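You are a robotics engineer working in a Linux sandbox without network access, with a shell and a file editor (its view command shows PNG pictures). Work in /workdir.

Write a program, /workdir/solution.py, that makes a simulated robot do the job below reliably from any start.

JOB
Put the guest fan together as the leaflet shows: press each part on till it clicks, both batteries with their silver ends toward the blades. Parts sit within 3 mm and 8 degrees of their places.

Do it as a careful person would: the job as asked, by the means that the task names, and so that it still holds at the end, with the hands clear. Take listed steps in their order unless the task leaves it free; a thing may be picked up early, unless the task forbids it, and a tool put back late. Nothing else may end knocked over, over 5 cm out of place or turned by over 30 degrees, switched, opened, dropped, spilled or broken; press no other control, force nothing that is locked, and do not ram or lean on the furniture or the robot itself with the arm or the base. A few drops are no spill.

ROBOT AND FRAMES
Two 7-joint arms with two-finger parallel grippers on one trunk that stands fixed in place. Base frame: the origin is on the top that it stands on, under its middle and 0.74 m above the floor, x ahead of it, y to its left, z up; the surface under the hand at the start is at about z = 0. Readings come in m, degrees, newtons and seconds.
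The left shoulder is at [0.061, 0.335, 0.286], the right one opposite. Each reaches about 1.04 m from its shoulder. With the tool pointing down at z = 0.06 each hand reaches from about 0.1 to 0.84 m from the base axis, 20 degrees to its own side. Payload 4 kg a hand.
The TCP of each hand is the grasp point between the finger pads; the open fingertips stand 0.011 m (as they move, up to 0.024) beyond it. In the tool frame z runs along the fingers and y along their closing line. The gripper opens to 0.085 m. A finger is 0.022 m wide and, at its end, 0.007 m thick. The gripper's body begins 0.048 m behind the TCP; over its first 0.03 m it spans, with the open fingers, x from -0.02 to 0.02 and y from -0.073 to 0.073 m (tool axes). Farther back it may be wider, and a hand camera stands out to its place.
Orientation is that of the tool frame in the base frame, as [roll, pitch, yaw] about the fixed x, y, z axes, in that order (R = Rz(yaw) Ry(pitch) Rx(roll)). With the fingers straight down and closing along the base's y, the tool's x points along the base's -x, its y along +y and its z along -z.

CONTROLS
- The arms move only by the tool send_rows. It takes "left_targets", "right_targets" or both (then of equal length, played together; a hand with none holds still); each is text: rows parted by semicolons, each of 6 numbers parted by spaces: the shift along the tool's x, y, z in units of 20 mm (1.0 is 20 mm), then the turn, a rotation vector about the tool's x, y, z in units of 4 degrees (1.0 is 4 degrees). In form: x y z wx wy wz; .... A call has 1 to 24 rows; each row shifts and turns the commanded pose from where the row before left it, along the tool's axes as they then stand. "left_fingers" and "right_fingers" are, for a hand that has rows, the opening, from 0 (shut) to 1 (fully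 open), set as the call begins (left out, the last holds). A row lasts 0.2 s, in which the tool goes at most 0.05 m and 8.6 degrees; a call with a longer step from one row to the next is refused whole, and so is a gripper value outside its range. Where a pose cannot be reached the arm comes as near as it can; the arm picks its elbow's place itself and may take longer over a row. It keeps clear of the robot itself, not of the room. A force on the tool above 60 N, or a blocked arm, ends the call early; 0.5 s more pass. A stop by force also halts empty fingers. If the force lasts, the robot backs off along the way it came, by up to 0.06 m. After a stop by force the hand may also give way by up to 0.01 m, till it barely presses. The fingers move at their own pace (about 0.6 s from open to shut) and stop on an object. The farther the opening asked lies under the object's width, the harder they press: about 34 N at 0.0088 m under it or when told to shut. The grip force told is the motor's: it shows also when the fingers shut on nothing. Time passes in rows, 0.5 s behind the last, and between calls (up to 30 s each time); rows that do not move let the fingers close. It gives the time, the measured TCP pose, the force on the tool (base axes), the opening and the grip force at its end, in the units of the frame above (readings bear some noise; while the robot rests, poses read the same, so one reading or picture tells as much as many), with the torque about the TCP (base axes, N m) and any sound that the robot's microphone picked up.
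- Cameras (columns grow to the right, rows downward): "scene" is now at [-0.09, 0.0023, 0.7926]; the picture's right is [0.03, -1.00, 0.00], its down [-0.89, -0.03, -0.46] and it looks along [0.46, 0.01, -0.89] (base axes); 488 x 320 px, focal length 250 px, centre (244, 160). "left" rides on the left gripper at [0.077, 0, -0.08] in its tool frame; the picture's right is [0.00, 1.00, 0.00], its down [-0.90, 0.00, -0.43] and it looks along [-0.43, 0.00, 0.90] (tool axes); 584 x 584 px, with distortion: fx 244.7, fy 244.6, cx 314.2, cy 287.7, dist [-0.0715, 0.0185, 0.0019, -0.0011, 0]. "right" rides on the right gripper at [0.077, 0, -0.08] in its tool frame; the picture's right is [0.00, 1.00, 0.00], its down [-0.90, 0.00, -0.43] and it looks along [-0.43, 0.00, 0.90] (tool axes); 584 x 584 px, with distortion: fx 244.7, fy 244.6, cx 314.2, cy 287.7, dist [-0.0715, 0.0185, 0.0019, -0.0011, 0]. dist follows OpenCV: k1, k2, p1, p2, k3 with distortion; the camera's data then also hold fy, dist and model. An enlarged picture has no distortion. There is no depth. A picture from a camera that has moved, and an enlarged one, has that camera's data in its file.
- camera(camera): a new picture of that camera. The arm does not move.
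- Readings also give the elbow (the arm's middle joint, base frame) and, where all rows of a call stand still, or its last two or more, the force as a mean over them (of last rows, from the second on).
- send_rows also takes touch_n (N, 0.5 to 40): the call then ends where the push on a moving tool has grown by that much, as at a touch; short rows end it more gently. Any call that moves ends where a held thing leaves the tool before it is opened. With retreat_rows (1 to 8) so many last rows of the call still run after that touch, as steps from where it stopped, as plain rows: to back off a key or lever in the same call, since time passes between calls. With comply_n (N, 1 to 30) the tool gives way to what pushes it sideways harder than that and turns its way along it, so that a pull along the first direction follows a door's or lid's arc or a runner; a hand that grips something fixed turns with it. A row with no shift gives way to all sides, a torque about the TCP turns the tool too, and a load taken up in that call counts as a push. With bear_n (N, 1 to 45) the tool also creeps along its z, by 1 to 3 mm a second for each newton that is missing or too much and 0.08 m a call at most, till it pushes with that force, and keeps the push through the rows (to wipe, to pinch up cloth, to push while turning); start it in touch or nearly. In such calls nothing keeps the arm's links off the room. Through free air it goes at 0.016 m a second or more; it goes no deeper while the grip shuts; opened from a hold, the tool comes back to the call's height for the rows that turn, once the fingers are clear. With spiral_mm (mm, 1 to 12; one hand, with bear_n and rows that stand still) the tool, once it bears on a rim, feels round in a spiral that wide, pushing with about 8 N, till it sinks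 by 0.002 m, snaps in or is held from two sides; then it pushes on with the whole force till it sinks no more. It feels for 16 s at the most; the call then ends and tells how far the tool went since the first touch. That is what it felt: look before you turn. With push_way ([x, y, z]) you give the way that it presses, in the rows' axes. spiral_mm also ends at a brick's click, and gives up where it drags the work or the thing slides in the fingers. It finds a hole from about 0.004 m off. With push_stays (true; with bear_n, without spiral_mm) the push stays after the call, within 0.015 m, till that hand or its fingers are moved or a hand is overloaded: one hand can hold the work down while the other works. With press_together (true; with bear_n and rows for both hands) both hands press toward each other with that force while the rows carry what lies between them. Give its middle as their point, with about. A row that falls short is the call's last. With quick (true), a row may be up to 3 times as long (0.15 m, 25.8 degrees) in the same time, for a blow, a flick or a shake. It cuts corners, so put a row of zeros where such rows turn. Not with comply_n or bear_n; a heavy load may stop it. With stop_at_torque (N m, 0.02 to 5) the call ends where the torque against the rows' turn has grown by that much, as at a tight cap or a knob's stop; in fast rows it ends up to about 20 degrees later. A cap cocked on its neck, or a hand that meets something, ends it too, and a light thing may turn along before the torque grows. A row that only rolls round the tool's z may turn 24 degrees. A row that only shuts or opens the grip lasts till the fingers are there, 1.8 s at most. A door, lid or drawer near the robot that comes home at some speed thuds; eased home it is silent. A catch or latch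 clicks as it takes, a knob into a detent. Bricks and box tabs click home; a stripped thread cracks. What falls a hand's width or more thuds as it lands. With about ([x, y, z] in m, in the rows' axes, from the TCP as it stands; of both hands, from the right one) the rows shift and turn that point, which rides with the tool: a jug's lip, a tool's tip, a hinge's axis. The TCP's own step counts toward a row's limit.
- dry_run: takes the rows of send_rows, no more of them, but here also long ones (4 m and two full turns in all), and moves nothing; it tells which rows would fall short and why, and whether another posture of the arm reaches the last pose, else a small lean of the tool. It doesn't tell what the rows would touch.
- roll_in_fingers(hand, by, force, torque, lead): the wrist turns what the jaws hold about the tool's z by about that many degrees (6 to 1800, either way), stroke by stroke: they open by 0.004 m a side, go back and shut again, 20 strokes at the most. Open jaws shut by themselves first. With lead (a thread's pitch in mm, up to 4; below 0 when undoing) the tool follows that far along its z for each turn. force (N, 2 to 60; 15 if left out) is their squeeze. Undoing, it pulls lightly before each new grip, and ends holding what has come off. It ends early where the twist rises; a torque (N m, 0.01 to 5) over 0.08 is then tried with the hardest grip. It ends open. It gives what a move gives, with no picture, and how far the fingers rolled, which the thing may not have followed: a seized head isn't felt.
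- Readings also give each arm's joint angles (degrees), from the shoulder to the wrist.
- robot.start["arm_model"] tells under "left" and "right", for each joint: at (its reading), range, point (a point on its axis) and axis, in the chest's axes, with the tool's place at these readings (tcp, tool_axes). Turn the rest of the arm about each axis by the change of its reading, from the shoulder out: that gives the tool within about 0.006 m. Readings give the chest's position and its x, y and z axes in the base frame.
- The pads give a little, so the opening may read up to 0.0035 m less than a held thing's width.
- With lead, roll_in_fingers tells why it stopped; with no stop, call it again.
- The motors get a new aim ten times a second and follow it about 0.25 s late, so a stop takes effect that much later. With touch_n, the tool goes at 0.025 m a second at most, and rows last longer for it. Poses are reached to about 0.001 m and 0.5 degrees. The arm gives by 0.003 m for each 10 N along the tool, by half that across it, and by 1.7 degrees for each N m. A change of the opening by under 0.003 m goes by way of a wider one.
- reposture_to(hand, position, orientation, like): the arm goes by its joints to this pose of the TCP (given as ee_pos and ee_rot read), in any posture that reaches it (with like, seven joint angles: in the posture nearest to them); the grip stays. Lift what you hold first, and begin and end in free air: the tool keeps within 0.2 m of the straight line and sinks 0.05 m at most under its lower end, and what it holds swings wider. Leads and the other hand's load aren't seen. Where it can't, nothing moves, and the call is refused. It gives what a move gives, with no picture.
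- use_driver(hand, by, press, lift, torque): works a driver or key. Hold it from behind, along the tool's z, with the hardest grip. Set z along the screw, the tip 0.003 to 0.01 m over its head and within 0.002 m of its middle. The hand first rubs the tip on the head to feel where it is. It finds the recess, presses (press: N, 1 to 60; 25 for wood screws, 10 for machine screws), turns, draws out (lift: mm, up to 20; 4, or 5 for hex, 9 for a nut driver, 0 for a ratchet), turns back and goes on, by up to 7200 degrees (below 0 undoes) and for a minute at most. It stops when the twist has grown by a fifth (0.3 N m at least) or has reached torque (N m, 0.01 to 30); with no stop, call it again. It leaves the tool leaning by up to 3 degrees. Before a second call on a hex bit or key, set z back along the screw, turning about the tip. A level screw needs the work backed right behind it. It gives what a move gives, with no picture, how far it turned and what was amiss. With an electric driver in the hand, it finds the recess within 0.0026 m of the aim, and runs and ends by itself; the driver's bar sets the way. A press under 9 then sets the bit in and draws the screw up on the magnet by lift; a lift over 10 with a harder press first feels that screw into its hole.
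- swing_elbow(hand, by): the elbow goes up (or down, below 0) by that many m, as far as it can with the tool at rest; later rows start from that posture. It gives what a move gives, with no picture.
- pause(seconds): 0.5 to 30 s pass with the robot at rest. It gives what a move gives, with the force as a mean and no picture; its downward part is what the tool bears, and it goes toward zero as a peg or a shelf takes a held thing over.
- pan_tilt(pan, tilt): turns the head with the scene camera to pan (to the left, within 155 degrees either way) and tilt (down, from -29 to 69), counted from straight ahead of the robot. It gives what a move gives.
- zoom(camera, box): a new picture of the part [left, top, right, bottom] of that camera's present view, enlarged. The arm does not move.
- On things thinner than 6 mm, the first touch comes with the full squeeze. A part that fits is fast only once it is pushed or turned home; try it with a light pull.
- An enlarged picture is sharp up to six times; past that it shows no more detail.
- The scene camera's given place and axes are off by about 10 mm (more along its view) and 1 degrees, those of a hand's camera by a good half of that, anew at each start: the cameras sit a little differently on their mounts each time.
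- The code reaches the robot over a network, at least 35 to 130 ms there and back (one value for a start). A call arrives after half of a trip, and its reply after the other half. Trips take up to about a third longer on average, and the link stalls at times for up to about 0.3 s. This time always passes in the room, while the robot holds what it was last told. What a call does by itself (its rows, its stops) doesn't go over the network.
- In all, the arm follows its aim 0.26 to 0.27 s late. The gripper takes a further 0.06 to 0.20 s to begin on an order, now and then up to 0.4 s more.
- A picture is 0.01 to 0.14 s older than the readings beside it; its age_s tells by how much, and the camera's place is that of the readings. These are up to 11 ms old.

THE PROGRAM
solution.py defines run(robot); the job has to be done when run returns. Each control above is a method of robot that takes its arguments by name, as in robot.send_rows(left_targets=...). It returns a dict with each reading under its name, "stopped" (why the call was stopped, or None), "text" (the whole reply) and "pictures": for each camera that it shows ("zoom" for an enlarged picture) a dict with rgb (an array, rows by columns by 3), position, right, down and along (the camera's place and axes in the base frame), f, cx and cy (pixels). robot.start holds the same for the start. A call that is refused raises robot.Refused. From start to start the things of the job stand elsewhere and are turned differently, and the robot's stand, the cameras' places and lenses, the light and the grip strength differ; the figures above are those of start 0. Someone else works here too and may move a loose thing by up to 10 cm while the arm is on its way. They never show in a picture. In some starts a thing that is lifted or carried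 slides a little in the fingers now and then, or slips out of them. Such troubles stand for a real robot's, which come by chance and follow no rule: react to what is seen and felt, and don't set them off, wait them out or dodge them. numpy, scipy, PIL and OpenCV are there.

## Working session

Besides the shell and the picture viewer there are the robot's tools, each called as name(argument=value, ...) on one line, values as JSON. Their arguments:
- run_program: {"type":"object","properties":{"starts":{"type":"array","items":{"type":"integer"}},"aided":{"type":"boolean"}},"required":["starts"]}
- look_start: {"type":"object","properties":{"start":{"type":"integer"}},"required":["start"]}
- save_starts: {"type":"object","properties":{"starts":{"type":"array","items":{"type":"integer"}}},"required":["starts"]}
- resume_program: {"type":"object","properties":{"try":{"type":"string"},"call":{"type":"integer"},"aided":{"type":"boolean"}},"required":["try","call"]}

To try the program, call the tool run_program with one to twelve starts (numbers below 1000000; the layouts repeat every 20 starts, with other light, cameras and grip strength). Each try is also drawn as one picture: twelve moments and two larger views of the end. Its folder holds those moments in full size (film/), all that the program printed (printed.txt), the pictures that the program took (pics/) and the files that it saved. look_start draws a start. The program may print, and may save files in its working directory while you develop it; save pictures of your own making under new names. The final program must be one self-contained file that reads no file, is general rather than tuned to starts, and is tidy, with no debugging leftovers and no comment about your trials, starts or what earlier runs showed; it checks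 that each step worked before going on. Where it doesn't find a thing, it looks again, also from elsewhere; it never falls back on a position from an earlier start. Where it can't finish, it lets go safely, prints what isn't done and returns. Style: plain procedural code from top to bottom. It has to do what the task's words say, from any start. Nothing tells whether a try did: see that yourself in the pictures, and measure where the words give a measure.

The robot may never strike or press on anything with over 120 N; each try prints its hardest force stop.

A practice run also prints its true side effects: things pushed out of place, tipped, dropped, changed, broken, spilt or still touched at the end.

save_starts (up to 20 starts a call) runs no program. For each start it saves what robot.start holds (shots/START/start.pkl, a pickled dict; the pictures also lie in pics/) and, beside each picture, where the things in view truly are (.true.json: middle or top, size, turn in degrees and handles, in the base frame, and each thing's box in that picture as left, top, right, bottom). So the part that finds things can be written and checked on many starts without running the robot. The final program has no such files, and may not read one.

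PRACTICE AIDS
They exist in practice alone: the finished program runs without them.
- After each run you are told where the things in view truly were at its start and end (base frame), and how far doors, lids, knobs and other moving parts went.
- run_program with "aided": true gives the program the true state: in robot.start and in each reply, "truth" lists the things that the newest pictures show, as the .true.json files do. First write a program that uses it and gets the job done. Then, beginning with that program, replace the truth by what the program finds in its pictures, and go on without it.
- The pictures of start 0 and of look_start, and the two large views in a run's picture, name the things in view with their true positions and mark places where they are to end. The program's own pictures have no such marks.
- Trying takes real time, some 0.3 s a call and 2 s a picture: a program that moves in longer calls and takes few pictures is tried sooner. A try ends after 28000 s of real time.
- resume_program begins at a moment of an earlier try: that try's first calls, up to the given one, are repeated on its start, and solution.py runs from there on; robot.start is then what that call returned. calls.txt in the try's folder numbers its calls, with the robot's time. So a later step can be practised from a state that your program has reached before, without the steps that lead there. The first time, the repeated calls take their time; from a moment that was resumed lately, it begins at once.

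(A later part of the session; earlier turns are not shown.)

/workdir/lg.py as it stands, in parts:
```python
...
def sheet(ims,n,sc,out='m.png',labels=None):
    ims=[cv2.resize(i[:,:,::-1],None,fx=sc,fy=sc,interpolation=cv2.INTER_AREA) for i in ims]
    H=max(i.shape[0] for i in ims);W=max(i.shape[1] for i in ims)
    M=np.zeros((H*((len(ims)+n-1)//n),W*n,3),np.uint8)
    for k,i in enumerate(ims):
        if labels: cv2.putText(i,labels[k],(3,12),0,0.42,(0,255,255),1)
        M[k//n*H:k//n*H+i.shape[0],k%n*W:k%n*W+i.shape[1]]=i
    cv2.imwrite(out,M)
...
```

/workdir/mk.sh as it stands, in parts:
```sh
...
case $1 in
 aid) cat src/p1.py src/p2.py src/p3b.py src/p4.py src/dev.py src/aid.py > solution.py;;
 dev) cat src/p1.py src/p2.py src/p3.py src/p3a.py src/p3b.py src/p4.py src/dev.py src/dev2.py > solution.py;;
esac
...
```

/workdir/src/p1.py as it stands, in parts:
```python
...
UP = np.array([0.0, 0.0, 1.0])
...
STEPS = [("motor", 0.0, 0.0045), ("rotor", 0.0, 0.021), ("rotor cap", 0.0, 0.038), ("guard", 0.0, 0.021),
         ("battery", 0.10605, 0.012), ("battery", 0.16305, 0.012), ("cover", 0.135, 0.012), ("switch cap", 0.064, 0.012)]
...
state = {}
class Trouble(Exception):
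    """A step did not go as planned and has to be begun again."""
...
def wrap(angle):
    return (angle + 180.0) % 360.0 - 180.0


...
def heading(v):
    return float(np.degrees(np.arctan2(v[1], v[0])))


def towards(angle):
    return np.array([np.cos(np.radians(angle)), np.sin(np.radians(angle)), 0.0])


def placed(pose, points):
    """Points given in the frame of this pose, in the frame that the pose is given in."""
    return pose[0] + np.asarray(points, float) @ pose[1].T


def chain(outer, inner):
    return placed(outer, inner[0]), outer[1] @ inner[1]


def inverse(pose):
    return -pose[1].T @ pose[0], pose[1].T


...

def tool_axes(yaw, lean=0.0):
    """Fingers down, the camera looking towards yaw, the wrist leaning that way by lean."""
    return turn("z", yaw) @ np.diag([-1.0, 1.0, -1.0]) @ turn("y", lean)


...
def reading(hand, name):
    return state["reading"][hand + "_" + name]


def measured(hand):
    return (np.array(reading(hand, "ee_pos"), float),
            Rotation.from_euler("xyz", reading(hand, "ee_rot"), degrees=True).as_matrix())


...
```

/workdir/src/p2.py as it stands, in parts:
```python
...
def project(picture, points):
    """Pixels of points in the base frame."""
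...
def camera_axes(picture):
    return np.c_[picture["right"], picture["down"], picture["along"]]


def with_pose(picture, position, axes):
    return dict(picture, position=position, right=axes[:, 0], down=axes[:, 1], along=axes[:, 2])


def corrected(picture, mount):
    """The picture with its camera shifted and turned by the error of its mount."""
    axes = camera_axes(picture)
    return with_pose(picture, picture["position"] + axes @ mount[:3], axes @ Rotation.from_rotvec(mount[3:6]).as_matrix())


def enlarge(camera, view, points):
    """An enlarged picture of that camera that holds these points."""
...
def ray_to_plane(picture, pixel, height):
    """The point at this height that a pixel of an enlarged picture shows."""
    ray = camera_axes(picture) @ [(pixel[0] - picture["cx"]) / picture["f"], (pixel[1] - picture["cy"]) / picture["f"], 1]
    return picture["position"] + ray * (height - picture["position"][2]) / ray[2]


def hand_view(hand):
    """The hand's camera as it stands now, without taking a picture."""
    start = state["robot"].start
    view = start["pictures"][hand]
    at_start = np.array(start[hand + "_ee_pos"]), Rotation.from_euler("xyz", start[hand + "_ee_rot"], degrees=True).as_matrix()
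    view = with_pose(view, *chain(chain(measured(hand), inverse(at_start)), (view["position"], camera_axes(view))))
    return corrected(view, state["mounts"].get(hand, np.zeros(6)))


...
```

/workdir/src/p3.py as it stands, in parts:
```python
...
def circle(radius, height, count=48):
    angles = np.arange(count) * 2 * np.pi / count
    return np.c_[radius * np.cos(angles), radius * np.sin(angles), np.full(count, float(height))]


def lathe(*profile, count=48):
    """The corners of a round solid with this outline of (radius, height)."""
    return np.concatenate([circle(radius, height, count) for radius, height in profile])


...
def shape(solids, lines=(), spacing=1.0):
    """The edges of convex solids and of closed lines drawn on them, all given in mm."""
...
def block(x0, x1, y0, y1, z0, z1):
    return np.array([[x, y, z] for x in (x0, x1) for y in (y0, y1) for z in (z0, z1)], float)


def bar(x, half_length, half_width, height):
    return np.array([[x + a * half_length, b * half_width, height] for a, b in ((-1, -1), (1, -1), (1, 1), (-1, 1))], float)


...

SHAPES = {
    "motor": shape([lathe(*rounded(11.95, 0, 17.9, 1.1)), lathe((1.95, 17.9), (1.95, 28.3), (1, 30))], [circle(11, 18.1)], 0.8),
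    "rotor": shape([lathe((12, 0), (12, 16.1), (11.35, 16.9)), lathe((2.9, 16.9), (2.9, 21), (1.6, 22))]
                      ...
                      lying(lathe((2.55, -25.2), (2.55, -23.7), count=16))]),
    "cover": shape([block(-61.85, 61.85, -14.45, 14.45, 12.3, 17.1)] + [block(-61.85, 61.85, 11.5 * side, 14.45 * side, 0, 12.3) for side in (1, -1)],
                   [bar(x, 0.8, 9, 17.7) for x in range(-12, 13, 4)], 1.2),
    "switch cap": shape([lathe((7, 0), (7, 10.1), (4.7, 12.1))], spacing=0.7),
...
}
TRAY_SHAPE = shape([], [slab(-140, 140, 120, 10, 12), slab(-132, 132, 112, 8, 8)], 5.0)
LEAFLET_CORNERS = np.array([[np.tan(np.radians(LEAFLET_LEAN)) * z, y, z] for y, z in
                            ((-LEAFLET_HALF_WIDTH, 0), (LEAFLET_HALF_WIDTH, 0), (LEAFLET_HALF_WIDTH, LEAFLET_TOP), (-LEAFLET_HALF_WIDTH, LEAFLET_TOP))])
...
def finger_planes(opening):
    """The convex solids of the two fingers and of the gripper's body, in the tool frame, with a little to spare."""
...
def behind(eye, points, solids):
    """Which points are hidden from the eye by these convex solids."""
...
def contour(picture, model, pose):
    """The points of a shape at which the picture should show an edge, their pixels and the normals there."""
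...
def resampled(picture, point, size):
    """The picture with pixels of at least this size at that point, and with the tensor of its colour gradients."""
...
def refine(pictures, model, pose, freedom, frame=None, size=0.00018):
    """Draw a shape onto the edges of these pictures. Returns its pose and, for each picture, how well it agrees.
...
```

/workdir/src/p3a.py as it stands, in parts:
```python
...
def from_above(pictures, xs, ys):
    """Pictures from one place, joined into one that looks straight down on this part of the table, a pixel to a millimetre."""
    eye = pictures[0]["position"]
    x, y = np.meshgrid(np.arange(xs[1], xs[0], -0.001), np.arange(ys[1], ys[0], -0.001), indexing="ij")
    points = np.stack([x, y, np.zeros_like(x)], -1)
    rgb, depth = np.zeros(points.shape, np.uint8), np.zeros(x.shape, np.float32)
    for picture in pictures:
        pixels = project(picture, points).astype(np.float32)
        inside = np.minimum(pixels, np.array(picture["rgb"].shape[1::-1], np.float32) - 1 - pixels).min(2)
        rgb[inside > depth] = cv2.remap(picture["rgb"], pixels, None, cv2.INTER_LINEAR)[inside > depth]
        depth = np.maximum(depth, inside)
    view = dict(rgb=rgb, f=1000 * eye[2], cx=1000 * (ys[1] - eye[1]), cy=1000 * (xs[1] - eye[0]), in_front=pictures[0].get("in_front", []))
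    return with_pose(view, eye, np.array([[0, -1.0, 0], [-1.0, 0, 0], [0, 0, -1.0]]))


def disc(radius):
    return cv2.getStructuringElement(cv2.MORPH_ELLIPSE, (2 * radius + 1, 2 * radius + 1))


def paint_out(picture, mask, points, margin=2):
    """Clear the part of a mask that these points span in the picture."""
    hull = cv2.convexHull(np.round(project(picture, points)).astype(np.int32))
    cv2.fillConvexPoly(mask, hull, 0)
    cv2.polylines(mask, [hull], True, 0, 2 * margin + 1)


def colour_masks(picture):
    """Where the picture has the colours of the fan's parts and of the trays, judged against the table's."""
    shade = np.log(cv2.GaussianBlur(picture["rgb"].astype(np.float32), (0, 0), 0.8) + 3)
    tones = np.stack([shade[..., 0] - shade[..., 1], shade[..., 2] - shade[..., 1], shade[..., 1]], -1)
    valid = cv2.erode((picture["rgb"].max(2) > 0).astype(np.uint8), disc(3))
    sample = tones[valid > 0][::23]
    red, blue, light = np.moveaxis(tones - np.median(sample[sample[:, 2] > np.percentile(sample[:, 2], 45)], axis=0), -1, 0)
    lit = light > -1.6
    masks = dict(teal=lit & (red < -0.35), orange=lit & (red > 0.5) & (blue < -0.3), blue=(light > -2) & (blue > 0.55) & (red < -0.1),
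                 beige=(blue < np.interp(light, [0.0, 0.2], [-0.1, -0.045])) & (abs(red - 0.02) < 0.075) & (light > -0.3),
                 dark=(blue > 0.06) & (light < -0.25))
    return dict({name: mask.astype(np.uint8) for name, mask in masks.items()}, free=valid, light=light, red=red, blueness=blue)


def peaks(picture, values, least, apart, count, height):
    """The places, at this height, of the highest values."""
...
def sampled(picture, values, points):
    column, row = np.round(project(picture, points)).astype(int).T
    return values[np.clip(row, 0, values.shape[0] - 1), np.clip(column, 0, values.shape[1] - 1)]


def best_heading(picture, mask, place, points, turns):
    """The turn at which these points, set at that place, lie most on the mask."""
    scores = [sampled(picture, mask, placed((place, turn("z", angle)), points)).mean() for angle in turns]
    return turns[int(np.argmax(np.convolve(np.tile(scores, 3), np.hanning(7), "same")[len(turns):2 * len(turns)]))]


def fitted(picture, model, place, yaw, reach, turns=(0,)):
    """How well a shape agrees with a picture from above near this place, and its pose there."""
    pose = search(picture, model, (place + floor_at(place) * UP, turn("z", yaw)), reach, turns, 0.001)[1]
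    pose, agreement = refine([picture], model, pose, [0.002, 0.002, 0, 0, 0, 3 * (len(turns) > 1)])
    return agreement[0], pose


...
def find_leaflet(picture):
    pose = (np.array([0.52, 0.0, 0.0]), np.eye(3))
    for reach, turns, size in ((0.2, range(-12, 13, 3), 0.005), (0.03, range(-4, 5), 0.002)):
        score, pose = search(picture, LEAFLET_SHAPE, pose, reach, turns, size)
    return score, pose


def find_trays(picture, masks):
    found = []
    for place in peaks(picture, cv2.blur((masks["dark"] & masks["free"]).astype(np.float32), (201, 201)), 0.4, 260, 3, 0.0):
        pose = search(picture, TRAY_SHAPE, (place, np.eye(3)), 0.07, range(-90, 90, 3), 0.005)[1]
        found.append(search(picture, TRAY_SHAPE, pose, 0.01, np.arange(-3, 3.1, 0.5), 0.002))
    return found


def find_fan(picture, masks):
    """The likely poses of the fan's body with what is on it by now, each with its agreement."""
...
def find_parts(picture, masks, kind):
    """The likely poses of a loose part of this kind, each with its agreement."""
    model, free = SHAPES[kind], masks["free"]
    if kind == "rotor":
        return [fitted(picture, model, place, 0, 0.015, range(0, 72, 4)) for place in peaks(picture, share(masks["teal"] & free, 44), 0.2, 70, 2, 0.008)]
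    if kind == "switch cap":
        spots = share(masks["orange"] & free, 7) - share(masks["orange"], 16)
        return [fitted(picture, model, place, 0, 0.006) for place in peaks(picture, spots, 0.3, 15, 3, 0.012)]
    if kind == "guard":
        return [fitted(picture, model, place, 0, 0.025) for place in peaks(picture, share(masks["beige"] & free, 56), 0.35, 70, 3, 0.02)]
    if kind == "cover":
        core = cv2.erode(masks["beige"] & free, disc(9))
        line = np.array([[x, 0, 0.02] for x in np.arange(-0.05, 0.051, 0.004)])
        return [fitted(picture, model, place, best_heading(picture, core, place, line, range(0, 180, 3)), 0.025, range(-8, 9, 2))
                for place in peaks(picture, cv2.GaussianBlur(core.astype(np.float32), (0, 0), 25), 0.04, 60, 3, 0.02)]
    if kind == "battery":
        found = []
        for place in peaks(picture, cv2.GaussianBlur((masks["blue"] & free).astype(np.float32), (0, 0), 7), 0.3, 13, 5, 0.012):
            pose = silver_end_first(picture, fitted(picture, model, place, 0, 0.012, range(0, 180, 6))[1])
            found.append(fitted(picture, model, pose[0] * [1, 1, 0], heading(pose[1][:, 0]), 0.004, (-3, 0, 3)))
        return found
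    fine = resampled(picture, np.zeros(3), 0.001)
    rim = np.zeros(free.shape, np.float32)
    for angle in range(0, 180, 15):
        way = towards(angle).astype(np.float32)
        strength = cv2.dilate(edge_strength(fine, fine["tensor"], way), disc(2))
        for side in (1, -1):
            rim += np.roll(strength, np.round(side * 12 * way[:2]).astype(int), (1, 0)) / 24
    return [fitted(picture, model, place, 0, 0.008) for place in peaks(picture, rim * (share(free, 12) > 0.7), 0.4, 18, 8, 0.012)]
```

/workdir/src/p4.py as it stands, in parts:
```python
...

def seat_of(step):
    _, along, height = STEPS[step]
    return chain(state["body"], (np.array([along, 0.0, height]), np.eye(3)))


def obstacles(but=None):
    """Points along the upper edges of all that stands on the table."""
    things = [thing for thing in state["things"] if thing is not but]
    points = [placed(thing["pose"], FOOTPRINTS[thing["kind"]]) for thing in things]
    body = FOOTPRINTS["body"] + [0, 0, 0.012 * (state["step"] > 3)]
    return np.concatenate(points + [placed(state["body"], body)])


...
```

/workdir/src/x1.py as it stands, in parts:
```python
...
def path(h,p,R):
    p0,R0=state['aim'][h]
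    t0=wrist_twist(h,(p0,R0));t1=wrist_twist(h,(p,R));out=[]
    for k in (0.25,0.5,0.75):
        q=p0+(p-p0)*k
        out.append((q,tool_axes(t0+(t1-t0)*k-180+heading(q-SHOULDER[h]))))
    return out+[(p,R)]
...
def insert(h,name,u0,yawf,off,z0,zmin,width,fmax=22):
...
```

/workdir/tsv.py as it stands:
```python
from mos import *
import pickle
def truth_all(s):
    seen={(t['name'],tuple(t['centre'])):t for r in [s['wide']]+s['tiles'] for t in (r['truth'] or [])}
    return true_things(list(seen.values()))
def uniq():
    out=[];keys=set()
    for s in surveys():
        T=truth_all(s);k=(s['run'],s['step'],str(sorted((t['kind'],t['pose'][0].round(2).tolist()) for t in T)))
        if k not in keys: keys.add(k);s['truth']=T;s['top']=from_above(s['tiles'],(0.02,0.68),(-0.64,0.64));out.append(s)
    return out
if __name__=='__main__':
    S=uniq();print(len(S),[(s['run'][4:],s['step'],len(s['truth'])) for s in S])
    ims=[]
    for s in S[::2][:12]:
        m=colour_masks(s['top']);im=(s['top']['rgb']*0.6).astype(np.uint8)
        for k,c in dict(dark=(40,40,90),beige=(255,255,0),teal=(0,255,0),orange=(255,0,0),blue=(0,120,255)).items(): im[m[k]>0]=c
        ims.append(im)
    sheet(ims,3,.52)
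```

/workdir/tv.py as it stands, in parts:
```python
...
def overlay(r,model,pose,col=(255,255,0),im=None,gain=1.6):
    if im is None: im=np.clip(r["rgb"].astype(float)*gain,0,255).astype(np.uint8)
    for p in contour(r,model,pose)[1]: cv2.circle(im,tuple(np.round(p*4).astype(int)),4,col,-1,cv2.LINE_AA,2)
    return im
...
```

```bash
cd /workdir && cp -r src src_v1 && python - <<'E'
import re
# ---- p1
s=open('src/p1.py').read()
s=s.replace('''def measured(hand):
    return (np.array(reading(hand, "ee_pos"), float),
            Rotation.from_euler("xyz", reading(hand, "ee_rot"), degrees=True).as_matrix())
''','''def measured(hand, reply=None):
    reply = reply or state["reading"]
    return np.array(reply[hand + "_ee_pos"], float), Rotation.from_euler("xyz", reply[hand + "_ee_rot"], degrees=True).as_matrix()
''')
open('src/p1.py','w').write(s)
# ---- p2
s=open('src/p2.py').read()
s=s[:s.index("def hand_view(")]+'''def camera_in_tool(hand):
    start = state["robot"].start
    view = start["pictures"][hand]
    return chain(inverse(measured(hand, start)), (view["position"], camera_axes(view)))


def on_hand(hand, picture):
    """A picture of the hand's camera with its true place, the tool's pose, and the fingers that stand in the way."""
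    tool = chain((picture["position"], camera_axes(picture)), inverse(camera_in_tool(hand)))
    return dict(corrected(picture, state["mounts"].get(hand, np.zeros(6))), tool=tool,
                in_front=[(tool, finger_planes(reading(hand, "gripper_width")))])


def hand_view(hand, tool):
    """The hand's camera as it stands with the tool at this pose, without taking a picture."""
    return on_hand(hand, with_pose(state["robot"].start["pictures"][hand], *chain(tool, camera_in_tool(hand))))


def close_up(hand, points, margin):
    """An enlarged picture by the hand's camera of these points and of a margin round them."""
    around = np.concatenate([points + margin * towards(angle) for angle in range(0, 360, 45)])
    return on_hand(hand, enlarge(hand, hand_view(hand, measured(hand)), around))
'''
open('src/p2.py','w').write(s)
# ---- p3
s=open('src/p3.py').read()
s=s.replace('''SHAPES = {
    "motor"''','''COVER_SOLIDS = [block(-61.85, 61.85, -14.45, 14.45, 12.3, 17.1)] + [block(-61.85, 61.85, 11.5 * side, 14.45 * side, 0, 12.3) for side in (1, -1)]
SHAPES = {
    "motor"''')
s=s.replace('''shape([block(-61.85, 61.85, -14.45, 14.45, 12.3, 17.1)] + [block(-61.85, 61.85, 11.5 * side, 14.45 * side, 0, 12.3) for side in (1, -1)],
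                   [bar(x, 0.8, 9, 17.7) for x in range(-12, 13, 4)], 1.2),''','''shape(COVER_SOLIDS, [bar(x, 0.8, 9, 17.7) for x in range(-12, 13, 4)], 1.2),''')
s=s.replace('''TRAY_SHAPE = ''','''COVER_FROM_AFAR = shape(COVER_SOLIDS, spacing=2.0)
TRAY_SHAPE = ''')
open('src/p3.py','w').write(s)
# ---- p3a
s=open('src/p3a.py').read()
s=s.replace('''    view = dict(rgb=rgb, f=1000 * eye[2], cx=1000 * (ys[1] - eye[1]), cy=1000 * (xs[1] - eye[0]), in_front=pictures[0].get("in_front", []))
''','''    for frame, solids in pictures[0].get("in_front", []):
        coarse = points[::4, ::4]
        hidden = behind(placed(inverse(frame), eye), placed(inverse(frame), coarse.reshape(-1, 3)), solids).reshape(coarse.shape[:2])
        rgb[cv2.resize(hidden.astype(np.uint8), x.shape[::-1]) > 0] = 0
    view = dict(rgb=rgb, f=1000 * eye[2], cx=1000 * (ys[1] - eye[1]), cy=1000 * (xs[1] - eye[0]), in_front=pictures[0].get("in_front", []))
''')
s=s.replace('''    pose, agreement = refine([picture], model, pose, [0.002, 0.002, 0, 0, 0, 3 * (len(turns) > 1)])
    return agreement[0], pose
''','''    found, agreement = refine([picture], model, pose, [0.005, 0.005, 0.008, 0, 0, 3 * (len(turns) > 1)])
    return agreement[0], (ray_to_plane(picture, project(picture, found[0]), pose[0][2]), found[1])
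''')
s=s.replace('''return [fitted(picture, model, place, best_heading(picture, core''','''return [fitted(picture, COVER_FROM_AFAR, place, best_heading(picture, core''')
s=s.replace('''free=valid, light=light, red=red, blueness=blue)''','''free=valid, light=light)''')
s+='''

def likeness(picture, masks, kind, pose):
    """From 0 to 1: how well the colours at this pose suit a part of this kind."""
    if kind == "battery":
        return 0.4 + 0.6 * sampled(picture, masks["blue"], placed(pose, [[x, 0, 0.012] for x in np.arange(-0.007, 0.024, 0.002)])).mean()
    if kind in ("rotor cap", "motor"):
        top = placed(pose, np.r_[circle(0.003, 0), circle(0.006, 0)] + {"rotor cap": 0.011, "motor": 0.018}[kind] * UP)
        light = sampled(picture, masks["light"], top)
        white = np.median(light) > 0.1 and light.std() < 0.045
        return 1.0 if white == (kind == "rotor cap") else 0.7
    return 1.0


def doubts(kind, pose):
    """How often a closer look has found no such part at this place."""
    return sum(kind == other and np.linalg.norm((pose[0] - place)[:2]) < 0.02 for other, place in state["mistaken"])


def missing(kind):
    """How many parts of this kind are neither fitted nor found."""
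    return [step[0] for step in STEPS[state["step"]:]].count(kind) - [thing["kind"] for thing in state["things"]].count(kind)


def find_loose(picture, masks):
    """Add those missing parts that the picture shows to the things on the table."""
    bare = masks["free"].copy()
    paint_out(picture, bare, placed(state["body"], lathe((0.052, 0), (0.056, 0.035))))
    paint_out(picture, bare, placed(state["body"], block(0.05, 0.197, -0.015, 0.015, 0, 0.02)))
    for thing in state["things"]:
        if thing["kind"] != "tray":
            paint_out(picture, bare, placed(thing["pose"], SHAPES[thing["kind"]]["points"]))
    for kind, least in (("guard", 0.45), ("cover", 0.6), ("rotor", 0.5), ("battery", 0.5), ("switch cap", 0.45), ("rotor cap", 0.55), ("motor", 0.62)):
        if not missing(kind):
            continue
        fits = find_parts(picture, masks if kind in ("rotor", "battery", "switch cap") else dict(masks, free=bare), kind)
        fits = [(score * likeness(picture, masks, kind, pose) - 0.12 * doubts(kind, pose), pose) for score, pose in fits]
        log_found(kind, fits)
        for score, pose in sorted(fits, key=lambda fit: -fit[0]):
            taken = [thing["pose"] for thing in state["things"] if thing["kind"] == kind]
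            taken += [seat_of(step) for step in range(state["step"]) if STEPS[step][0] == kind]
            apart = all((abs(placed(inverse(other), pose[0])[:2]) > [0.035, 0.009]).any() for other in taken)
            if score > least and apart and missing(kind):
                state["things"].append(dict(kind=kind, pose=pose))
                paint_out(picture, bare, placed(pose, SHAPES[kind]["points"]))


def find_all(picture):
    """Find the leaflet, the trays, the fan and the loose parts in a picture of the whole table."""
    masks = colour_masks(picture)
    score, leaflet = find_leaflet(picture)
    state["leaflet"], state["things"] = leaflet if score > 0.6 else None, []
    if score > 0.6:
        paint_out(picture, masks["free"], placed(leaflet, LEAFLET_CORNERS), 8)
    state["things"] = [dict(kind="tray", pose=pose) for score, pose in find_trays(picture, masks) if score > 0.63]
    fits = [(score - 0.08 * doubts("body", pose), pose) for score, pose in find_fan(picture, masks)]
    log_found("body", fits)
    score, state["body"] = max(fits, key=lambda fit: fit[0], default=(0, None))
    if score < 0.4:
        raise Trouble("the fan's body is nowhere to be seen")
    find_loose(picture, masks)
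'''
open('src/p3a.py','w').write(s)
s=open('src/p4.py').read()
a=s.index("def seat_of(");b=s.index("def obstacles(")
seat=s[a:b];s=s[:a]+s[b:]
open('src/p4.py','w').write(s)
s=open('src/p1.py').read()
s=s.replace("def tool_axes(",seat+"def tool_axes(")
open('src/p1.py','w').write(s)
E
cat > tsv4.py <<'E'
from tsv3 import *
import tv
F={}
tv.log_found=lambda kind,fits:F.__setitem__(kind,fits)
for s in S:
    if s['run'].endswith('42') and s['step']==7: continue
    t0=time.time();F.clear()
    p=s['top'];state.update(things=[],step=s['step'],mistaken=[]);T=s['truth']
    b=[t for t in T if t['kind']=='body'][0]['pose']
    find_all(p);C=chain(b,inverse(state['body']))
    def err(q,kind): return min([np.linalg.norm((chain(C,q)[0]-t['pose'][0])[:2]) for t in T if t['kind']==kind]+[1])*1e3
    o=''
    for k,L in F.items():
        got=[t['pose'] for t in state['things'] if t['kind']==k]+[state['body']]*(k=='body')
        o+=' | '+k[0]+k[-1]+''.join(' %d*%d'%(a*100,err(q,k)) for a,q in L if any(q is g for g in got))+' (%d)'%(100*max([a for a,q in L if err(q,k)>20]+[0]))+' MISSING'*(k!='body' and missing(k))
    print('%s/%d'%(s['run'][9:],s['step']),o)
E
python tsv4.py
```

```text
40/0  | by 77*0 (38) | gd 88*2 (0) | cr 80*0 (58) | rr 84*3 (0) | by 58*2 (0) MISSING | sp 80*0 (0) | rp 78*0 (40) | mr 76*0 (61)
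40/5  | by 77*0 (34) | cr 79*0 (60) | by (67) MISSING | sp 81*0 (0)
45/0  | by 67*0 (34) | gd 81*9 (15) | cr 66*5 (44) | rr 83*5 (0) | by 79*4 61*3 (0) | sp 76*6 (0) | rp 68*8 (44) | mr 78*9 (50)
47/0  | by 83*0 (38) | gd 85*1 (0) | cr 87*3 (65) | rr 86*3 (0) | by 78*2 76*1 (0) | sp 85*1 (0) | rp 72*1 (41) | mr 78*0 (54)
47/2  | by 83*0 (37) | gd 85*1 (0) | cr 88*3 (65) | by 76*1 77*2 (0) | sp 85*2 (0) | rp 70*1 (41)
49/0  | by 78*0 (40) | gd 85*1 (0) | cr 72*0 (54) | rr 84*2 (0) | by 83*1 (25) MISSING | sp 75*1 (0) | rp 73*0 (41) | mr 69*1 (57)
49/4  | by 79*0 (33) | cr 72*5 (54) | by 82*5 (25) MISSING | sp 75*3 (0)
49/4  | by 74*0 (33) | cr 72*3 (54) | by 82*3 67*15 (25) | sp 75*2 (0)
49/4  | by 74*0 (32) | cr 71*4 (54) | by 82*4 (0) MISSING | sp 76*3 (0)
51/0  | by 79*0 (35) | gd 86*4 (0) | cr 73*2 (55) | rr 85*3 (0) | by 83*3 84*0 (0) | sp 89*2 (0) | rp 74*2 (39) | mr 73*2 (58)
51/2  | by 78*0 (31) | gd 86*2 (0) | cr 73*0 (55) | by 84*1 78*0 (0) | sp 89*0 (0) | rp (41) MISSING
52/0  | by 73*0 (39) | gd 85*5 (16) | cr 70*3 (55) | rr 86*5 (0) | by 82*3 81*2 (0) | sp 74*4 (0) | rp 71*2 (42) | mr 75*3 (41)
52/6  | by 73*0 (30) | cr 75*4 (58) | sp 74*3 (0)
61/0  | by 67*0 (39) | gd 86*6 (0) | cr 65*6 (44) | rr 86*5 (0) | by 80*6 (0) MISSING | sp 86*6 (0) | rp 68*4 (38) | mr 77*5 (44)
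63/0  | by 79*0 (41) | gd 85*1 (0) | cr 68*2 (48) | rr 87*1 (0) | by 80*3 (0) MISSING | sp 86*1 (0) | rp 69*1 (43) | mr 80*2 (56)
64/0  | by 80*0 (45) | gd 86*3 (0) | cr 64*7 (43) | rr 84*6 (0) | by 62*13 (20) MISSING | sp 74*6 (0) | rp 64*5 (44) | mr 74*4 (52)
66/0  | by 80*0 (37) | gd 87*1 (29) | cr 69*2 (42) | rr 87*1 (0) | by 78*1 (0) MISSING | sp 83*1 (0) | rp 75*1 (40) | mr 80*0 (54)
68/0  | by 78*0 (37) | gd 85*3 (16) | cr 63*1 (42) | rr 86*3 (0) | by 84*2 (0) MISSING | sp 79*1 (0) | rp 67*2 (43) | mr 86*1 (55)
70/0  | by 72*0 (39) | gd 85*7 (0) | cr 79*6 (54) | rr 85*6 (0) | by 78*4 85*3 (0) | sp 80*8 (0) | rp 77*3 (44) | mr 80*3 (48)
73/0  | by 77*0 (39) | gd 83*2 (16) | cr 68*3 (42) | rr 85*2 (0) | by 81*2 72*2 (0) | sp 88*0 (0) | rp 66*1 (44) | mr 77*2 (56)
74/0  | by 76*0 (39) | gd 84*2 (0) | cr 82*4 (69) | rr 85*2 (0) | by (0) MISSING MISSING | sp 82*1 (0) | rp 70*1 (45) | mr 81*4 (49)
75/0  | by 76*0 (37) | gd 86*3 (0) | cr 80*3 (60) | rr 87*2 (0) | by 78*3 57*3 (0) | sp 91*4 (0) | rp 72*2 (40) | mr 75*3 (49)
76/0  | by 77*0 (39) | gd 85*5 (18) | cr 67*7 (51) | rr 84*3 (0) | by 70*5 79*3 (0) | sp 83*9 (0) | rp 76*1 (41) | mr 78*5 (42)
77/0  | by 65*0 (38) | gd 81*10 (0) | cr 77*7 (53) | rr 83*9 (0) | by 52*4 (0) MISSING | sp 81*5 (0) | rp 70*6 (42) | mr 78*5 (57)
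78/0  | by 78*0 (34) | gd 84*2 (22) | cr 80*1 (56) | rr 87*1 (0) | by 56*1 81*1 (0) | sp 84*2 (0) | rp 72*1 (43) | mr 82*1 (48)
42/0  | by 80*0 (41) | gd 85*3 (0) | cr 63*3 (49) | rr 87*3 (0) | by 67*2 (0) MISSING | sp 77*1 (0) | rp 73*5 (40) | mr 77*0 (50)
```

```bash
cd /workdir && cat > /tmp/v.py <<'E'
import sys;sys.path.insert(0,'/workdir')
from tsv3 import *
ims=[];lab=[]
for s in S:
    if s['run'][9:] not in('74','40','77','64') or s['step']: continue
    p=s['top'];m=colour_masks(p);state.update(things=[],step=s['step']);T=s['truth']
    paint_out(p,m['free'],placed(find_leaflet(p)[1],LEAFLET_CORNERS),8)
    for a,q in find_parts(p,m,'battery'):
        c=project(p,q[0]).astype(int);im=overlay(p,SHAPES['battery'],q,gain=1.2) if 0 else p['rgb'].copy()
        im[...,0]=np.where(m['blue']>0,160,im[...,0])
        im=cv2.resize(im[c[1]-40:c[1]+40,c[0]-40:c[0]+40],None,fx=3,fy=3,interpolation=cv2.INTER_CUBIC)
        for u in contour(p,SHAPES['battery'],q)[1]: cv2.circle(im,tuple(((u-c+40.5)*3).astype(int)),1,(255,255,0),-1)
        ims.append(im);lab.append('%s %.2f %.2f'%(s['run'][9:],a,likeness(p,m,'battery',q)))
sheet(ims,6,1,labels=lab)
E
python /tmp/v.py
```

```text
(no output)
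```

View /workdir/m.png

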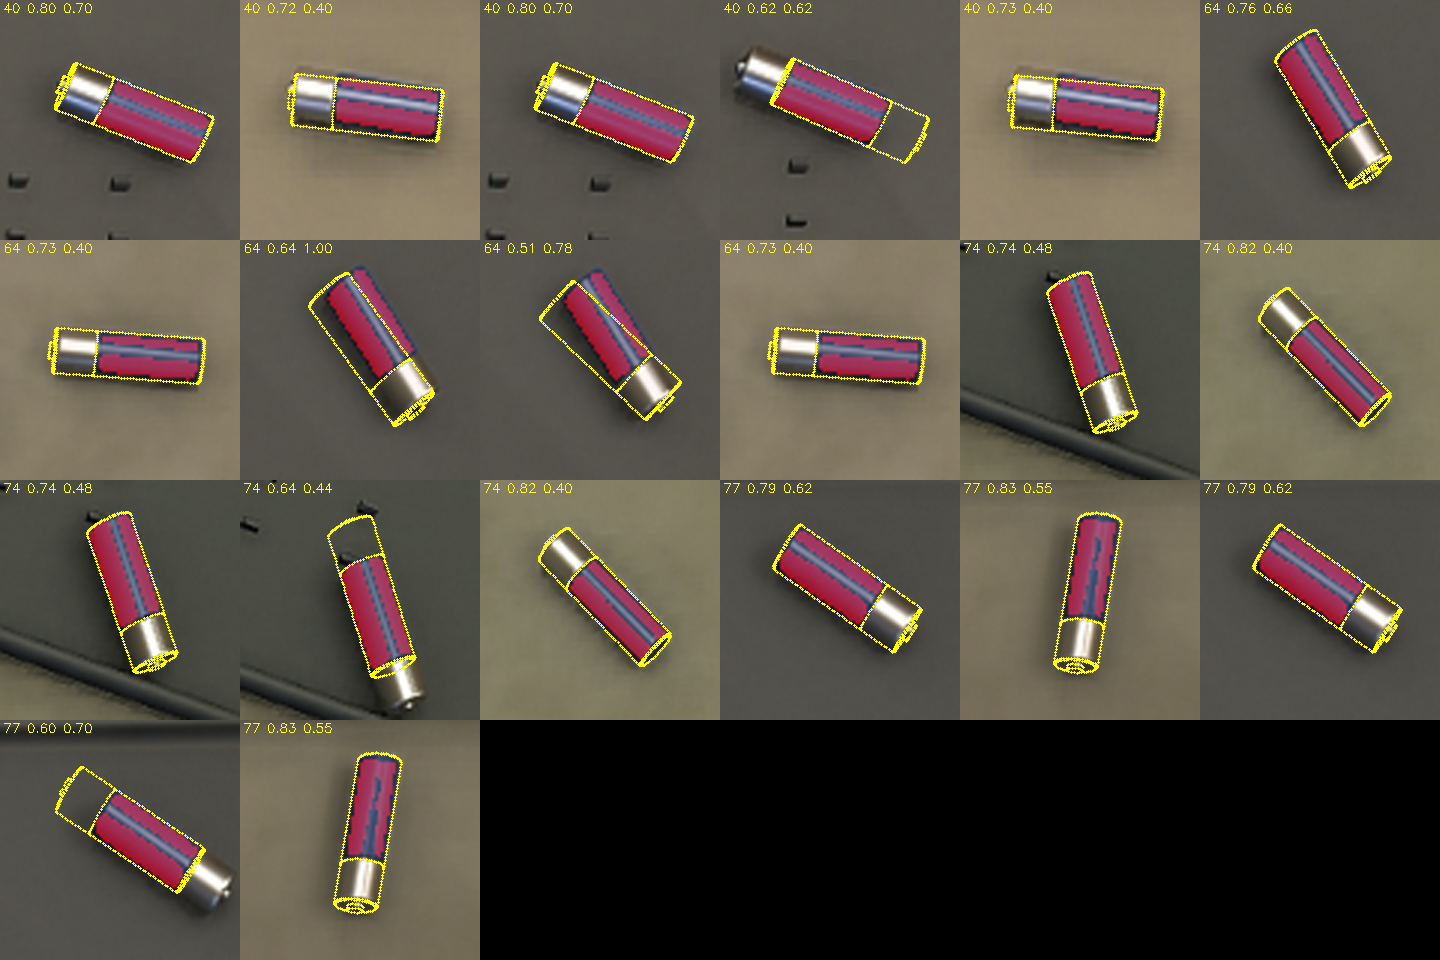

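```bash
cd /workdir && python - <<'E'
s=open('src/p3a.py').read()
a=s.index('''        found = []
        for place in peaks(picture, cv2.GaussianBlur((masks["blue"]''');b=s.index("    fine = resampled(picture")
s=s[:a]+'''        found, line = [], np.array([[x, y, 0.012] for x in np.arange(-0.018, 0.019, 0.002) for y in (-0.003, 0, 0.003)])
        for place in peaks(picture, cv2.GaussianBlur((masks["blue"] & free).astype(np.float32), (0, 0), 8), 0.3, 24, 4, 0.012):
            yaw = best_heading(picture, masks["blue"], place, line, range(0, 180, 3))
            found += [fitted(picture, model, place - 0.0075 * towards(way), way, 0.006, range(-9, 10, 3)) for way in (yaw, yaw + 180)]
        return found
'''+s[b:]
s=s.replace('''    return dict({name: mask.astype(np.uint8) for name, mask in masks.items()}, free=valid, light=light)''',
'''    masks = {name: mask.astype(np.uint8) for name, mask in masks.items()}
    return dict(masks, blue=cv2.morphologyEx(masks["blue"], cv2.MORPH_CLOSE, disc(3)), free=valid, light=light)''')
s=s.replace('''        return 0.4 + 0.6 * sampled(picture, masks["blue"], placed(pose, [[x, 0, 0.012] for x in np.arange(-0.007, 0.024, 0.002)])).mean()
''','''        xs = np.arange(-0.023, 0.024, 0.002)
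        return np.mean(sampled(picture, masks["blue"], placed(pose, [[x, 0, 0.012] for x in xs])) == (xs > -0.01))
''')
s=s.replace('("cover", 0.6)','("cover", 0.52)').replace('("motor", 0.62)','("motor", 0.6)')
open('src/p3a.py','w').write(s)
s=open('tsv4.py').read()
s=s.replace("""    for k,L in F.items():
""","""    for k,L in F.items():
        if k=='battery': o+=' dir'+str([round(wrap(heading(chain(C,t['pose'])[1][:,0])-heading(min([u for u in T if u['kind']==k],key=lambda u:np.linalg.norm(u['pose'][0]-chain(C,t['pose'])[0]))['pose'][1][:,0]))) for t in state['things'] if t['kind']==k])+str([int(a*100) for a,q in L])
        if len(sys.argv)>1 and k!=sys.argv[1]: continue
""")
open('tsv4.py','w').write(s)
E
python tsv4.py battery
```

```text
40/0  dir[-1, 5][54, 66, 48, 73] | by 66*3 73*0 (0)
40/5  dir[0][49, 69, 66, 73] | by 69*0 (66)
45/0  dir[-1, -1][68, 66, 75, 56] | by 68*4 75*3 (0)
47/0  dir[0, 0][79, 50, 60, 72] | by 79*2 72*1 (0)
47/2  dir[1, 1][78, 49, 61, 72] | by 78*3 72*1 (0)
49/0  dir[1, 0][83, 50, 76, 22] | by 83*1 76*0 (0)
49/4  dir[2, 1][82, 50, 71, 25] | by 82*5 71*2 (0)
49/4  dir[2, 0][64, 70, 82, 51] | by 70*11 82*3 (0)
49/4  dir[1, 1][66, 70, 82, 51] | by 70*9 82*4 (0)
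51/0  dir[0, -1][59, 80, 80, 62] | by 80*3 80*0 (0)
51/2  dir[1, 0][58, 78, 80, 62] | by 78*0 80*1 (0)
52/0  dir[1, 0][50, 82, 77, 58] | by 82*3 77*2 (0)
52/6 
61/0  dir[-1, 4][46, 67, 52, 77] | by 67*5 77*6 (0)
63/0  dir[1, 0][62, 77, 76, 57] | by 77*3 76*1 (0)
64/0  dir[-3, 5][69, 50, 57, 62] | by 69*10 62*4 (50)
66/0  dir[1, 4][49, 61, 58, 71] | by 61*1 71*1 (0)
68/0  dir[-1, -1][84, 53, 49, 73] | by 84*2 73*1 (0)
70/0  dir[0, 0][63, 74, 64, 81] | by 74*4 81*3 (0)
73/0  dir[1, 1][81, 56, 59, 78] | by 81*2 78*2 (0)
74/0  dir[0, 0][70, 61, 26, 81] | by 70*0 81*1 (0)
75/0  dir[1, 1][78, 50, 55, 75] | by 78*3 75*3 (0)
76/0  dir[1, 0][55, 76, 78, 63] | by 76*3 78*5 (0)
77/0  dir[-1, -2][74, 53, 60, 72] | by 74*4 72*7 (0)
78/0  dir[-2, 1][53, 67, 58, 78] | by 67*1 78*1 (0)
42/0  dir[-1, -1][58, 73, 70, 54] | by 73*2 70*2 (0)
```

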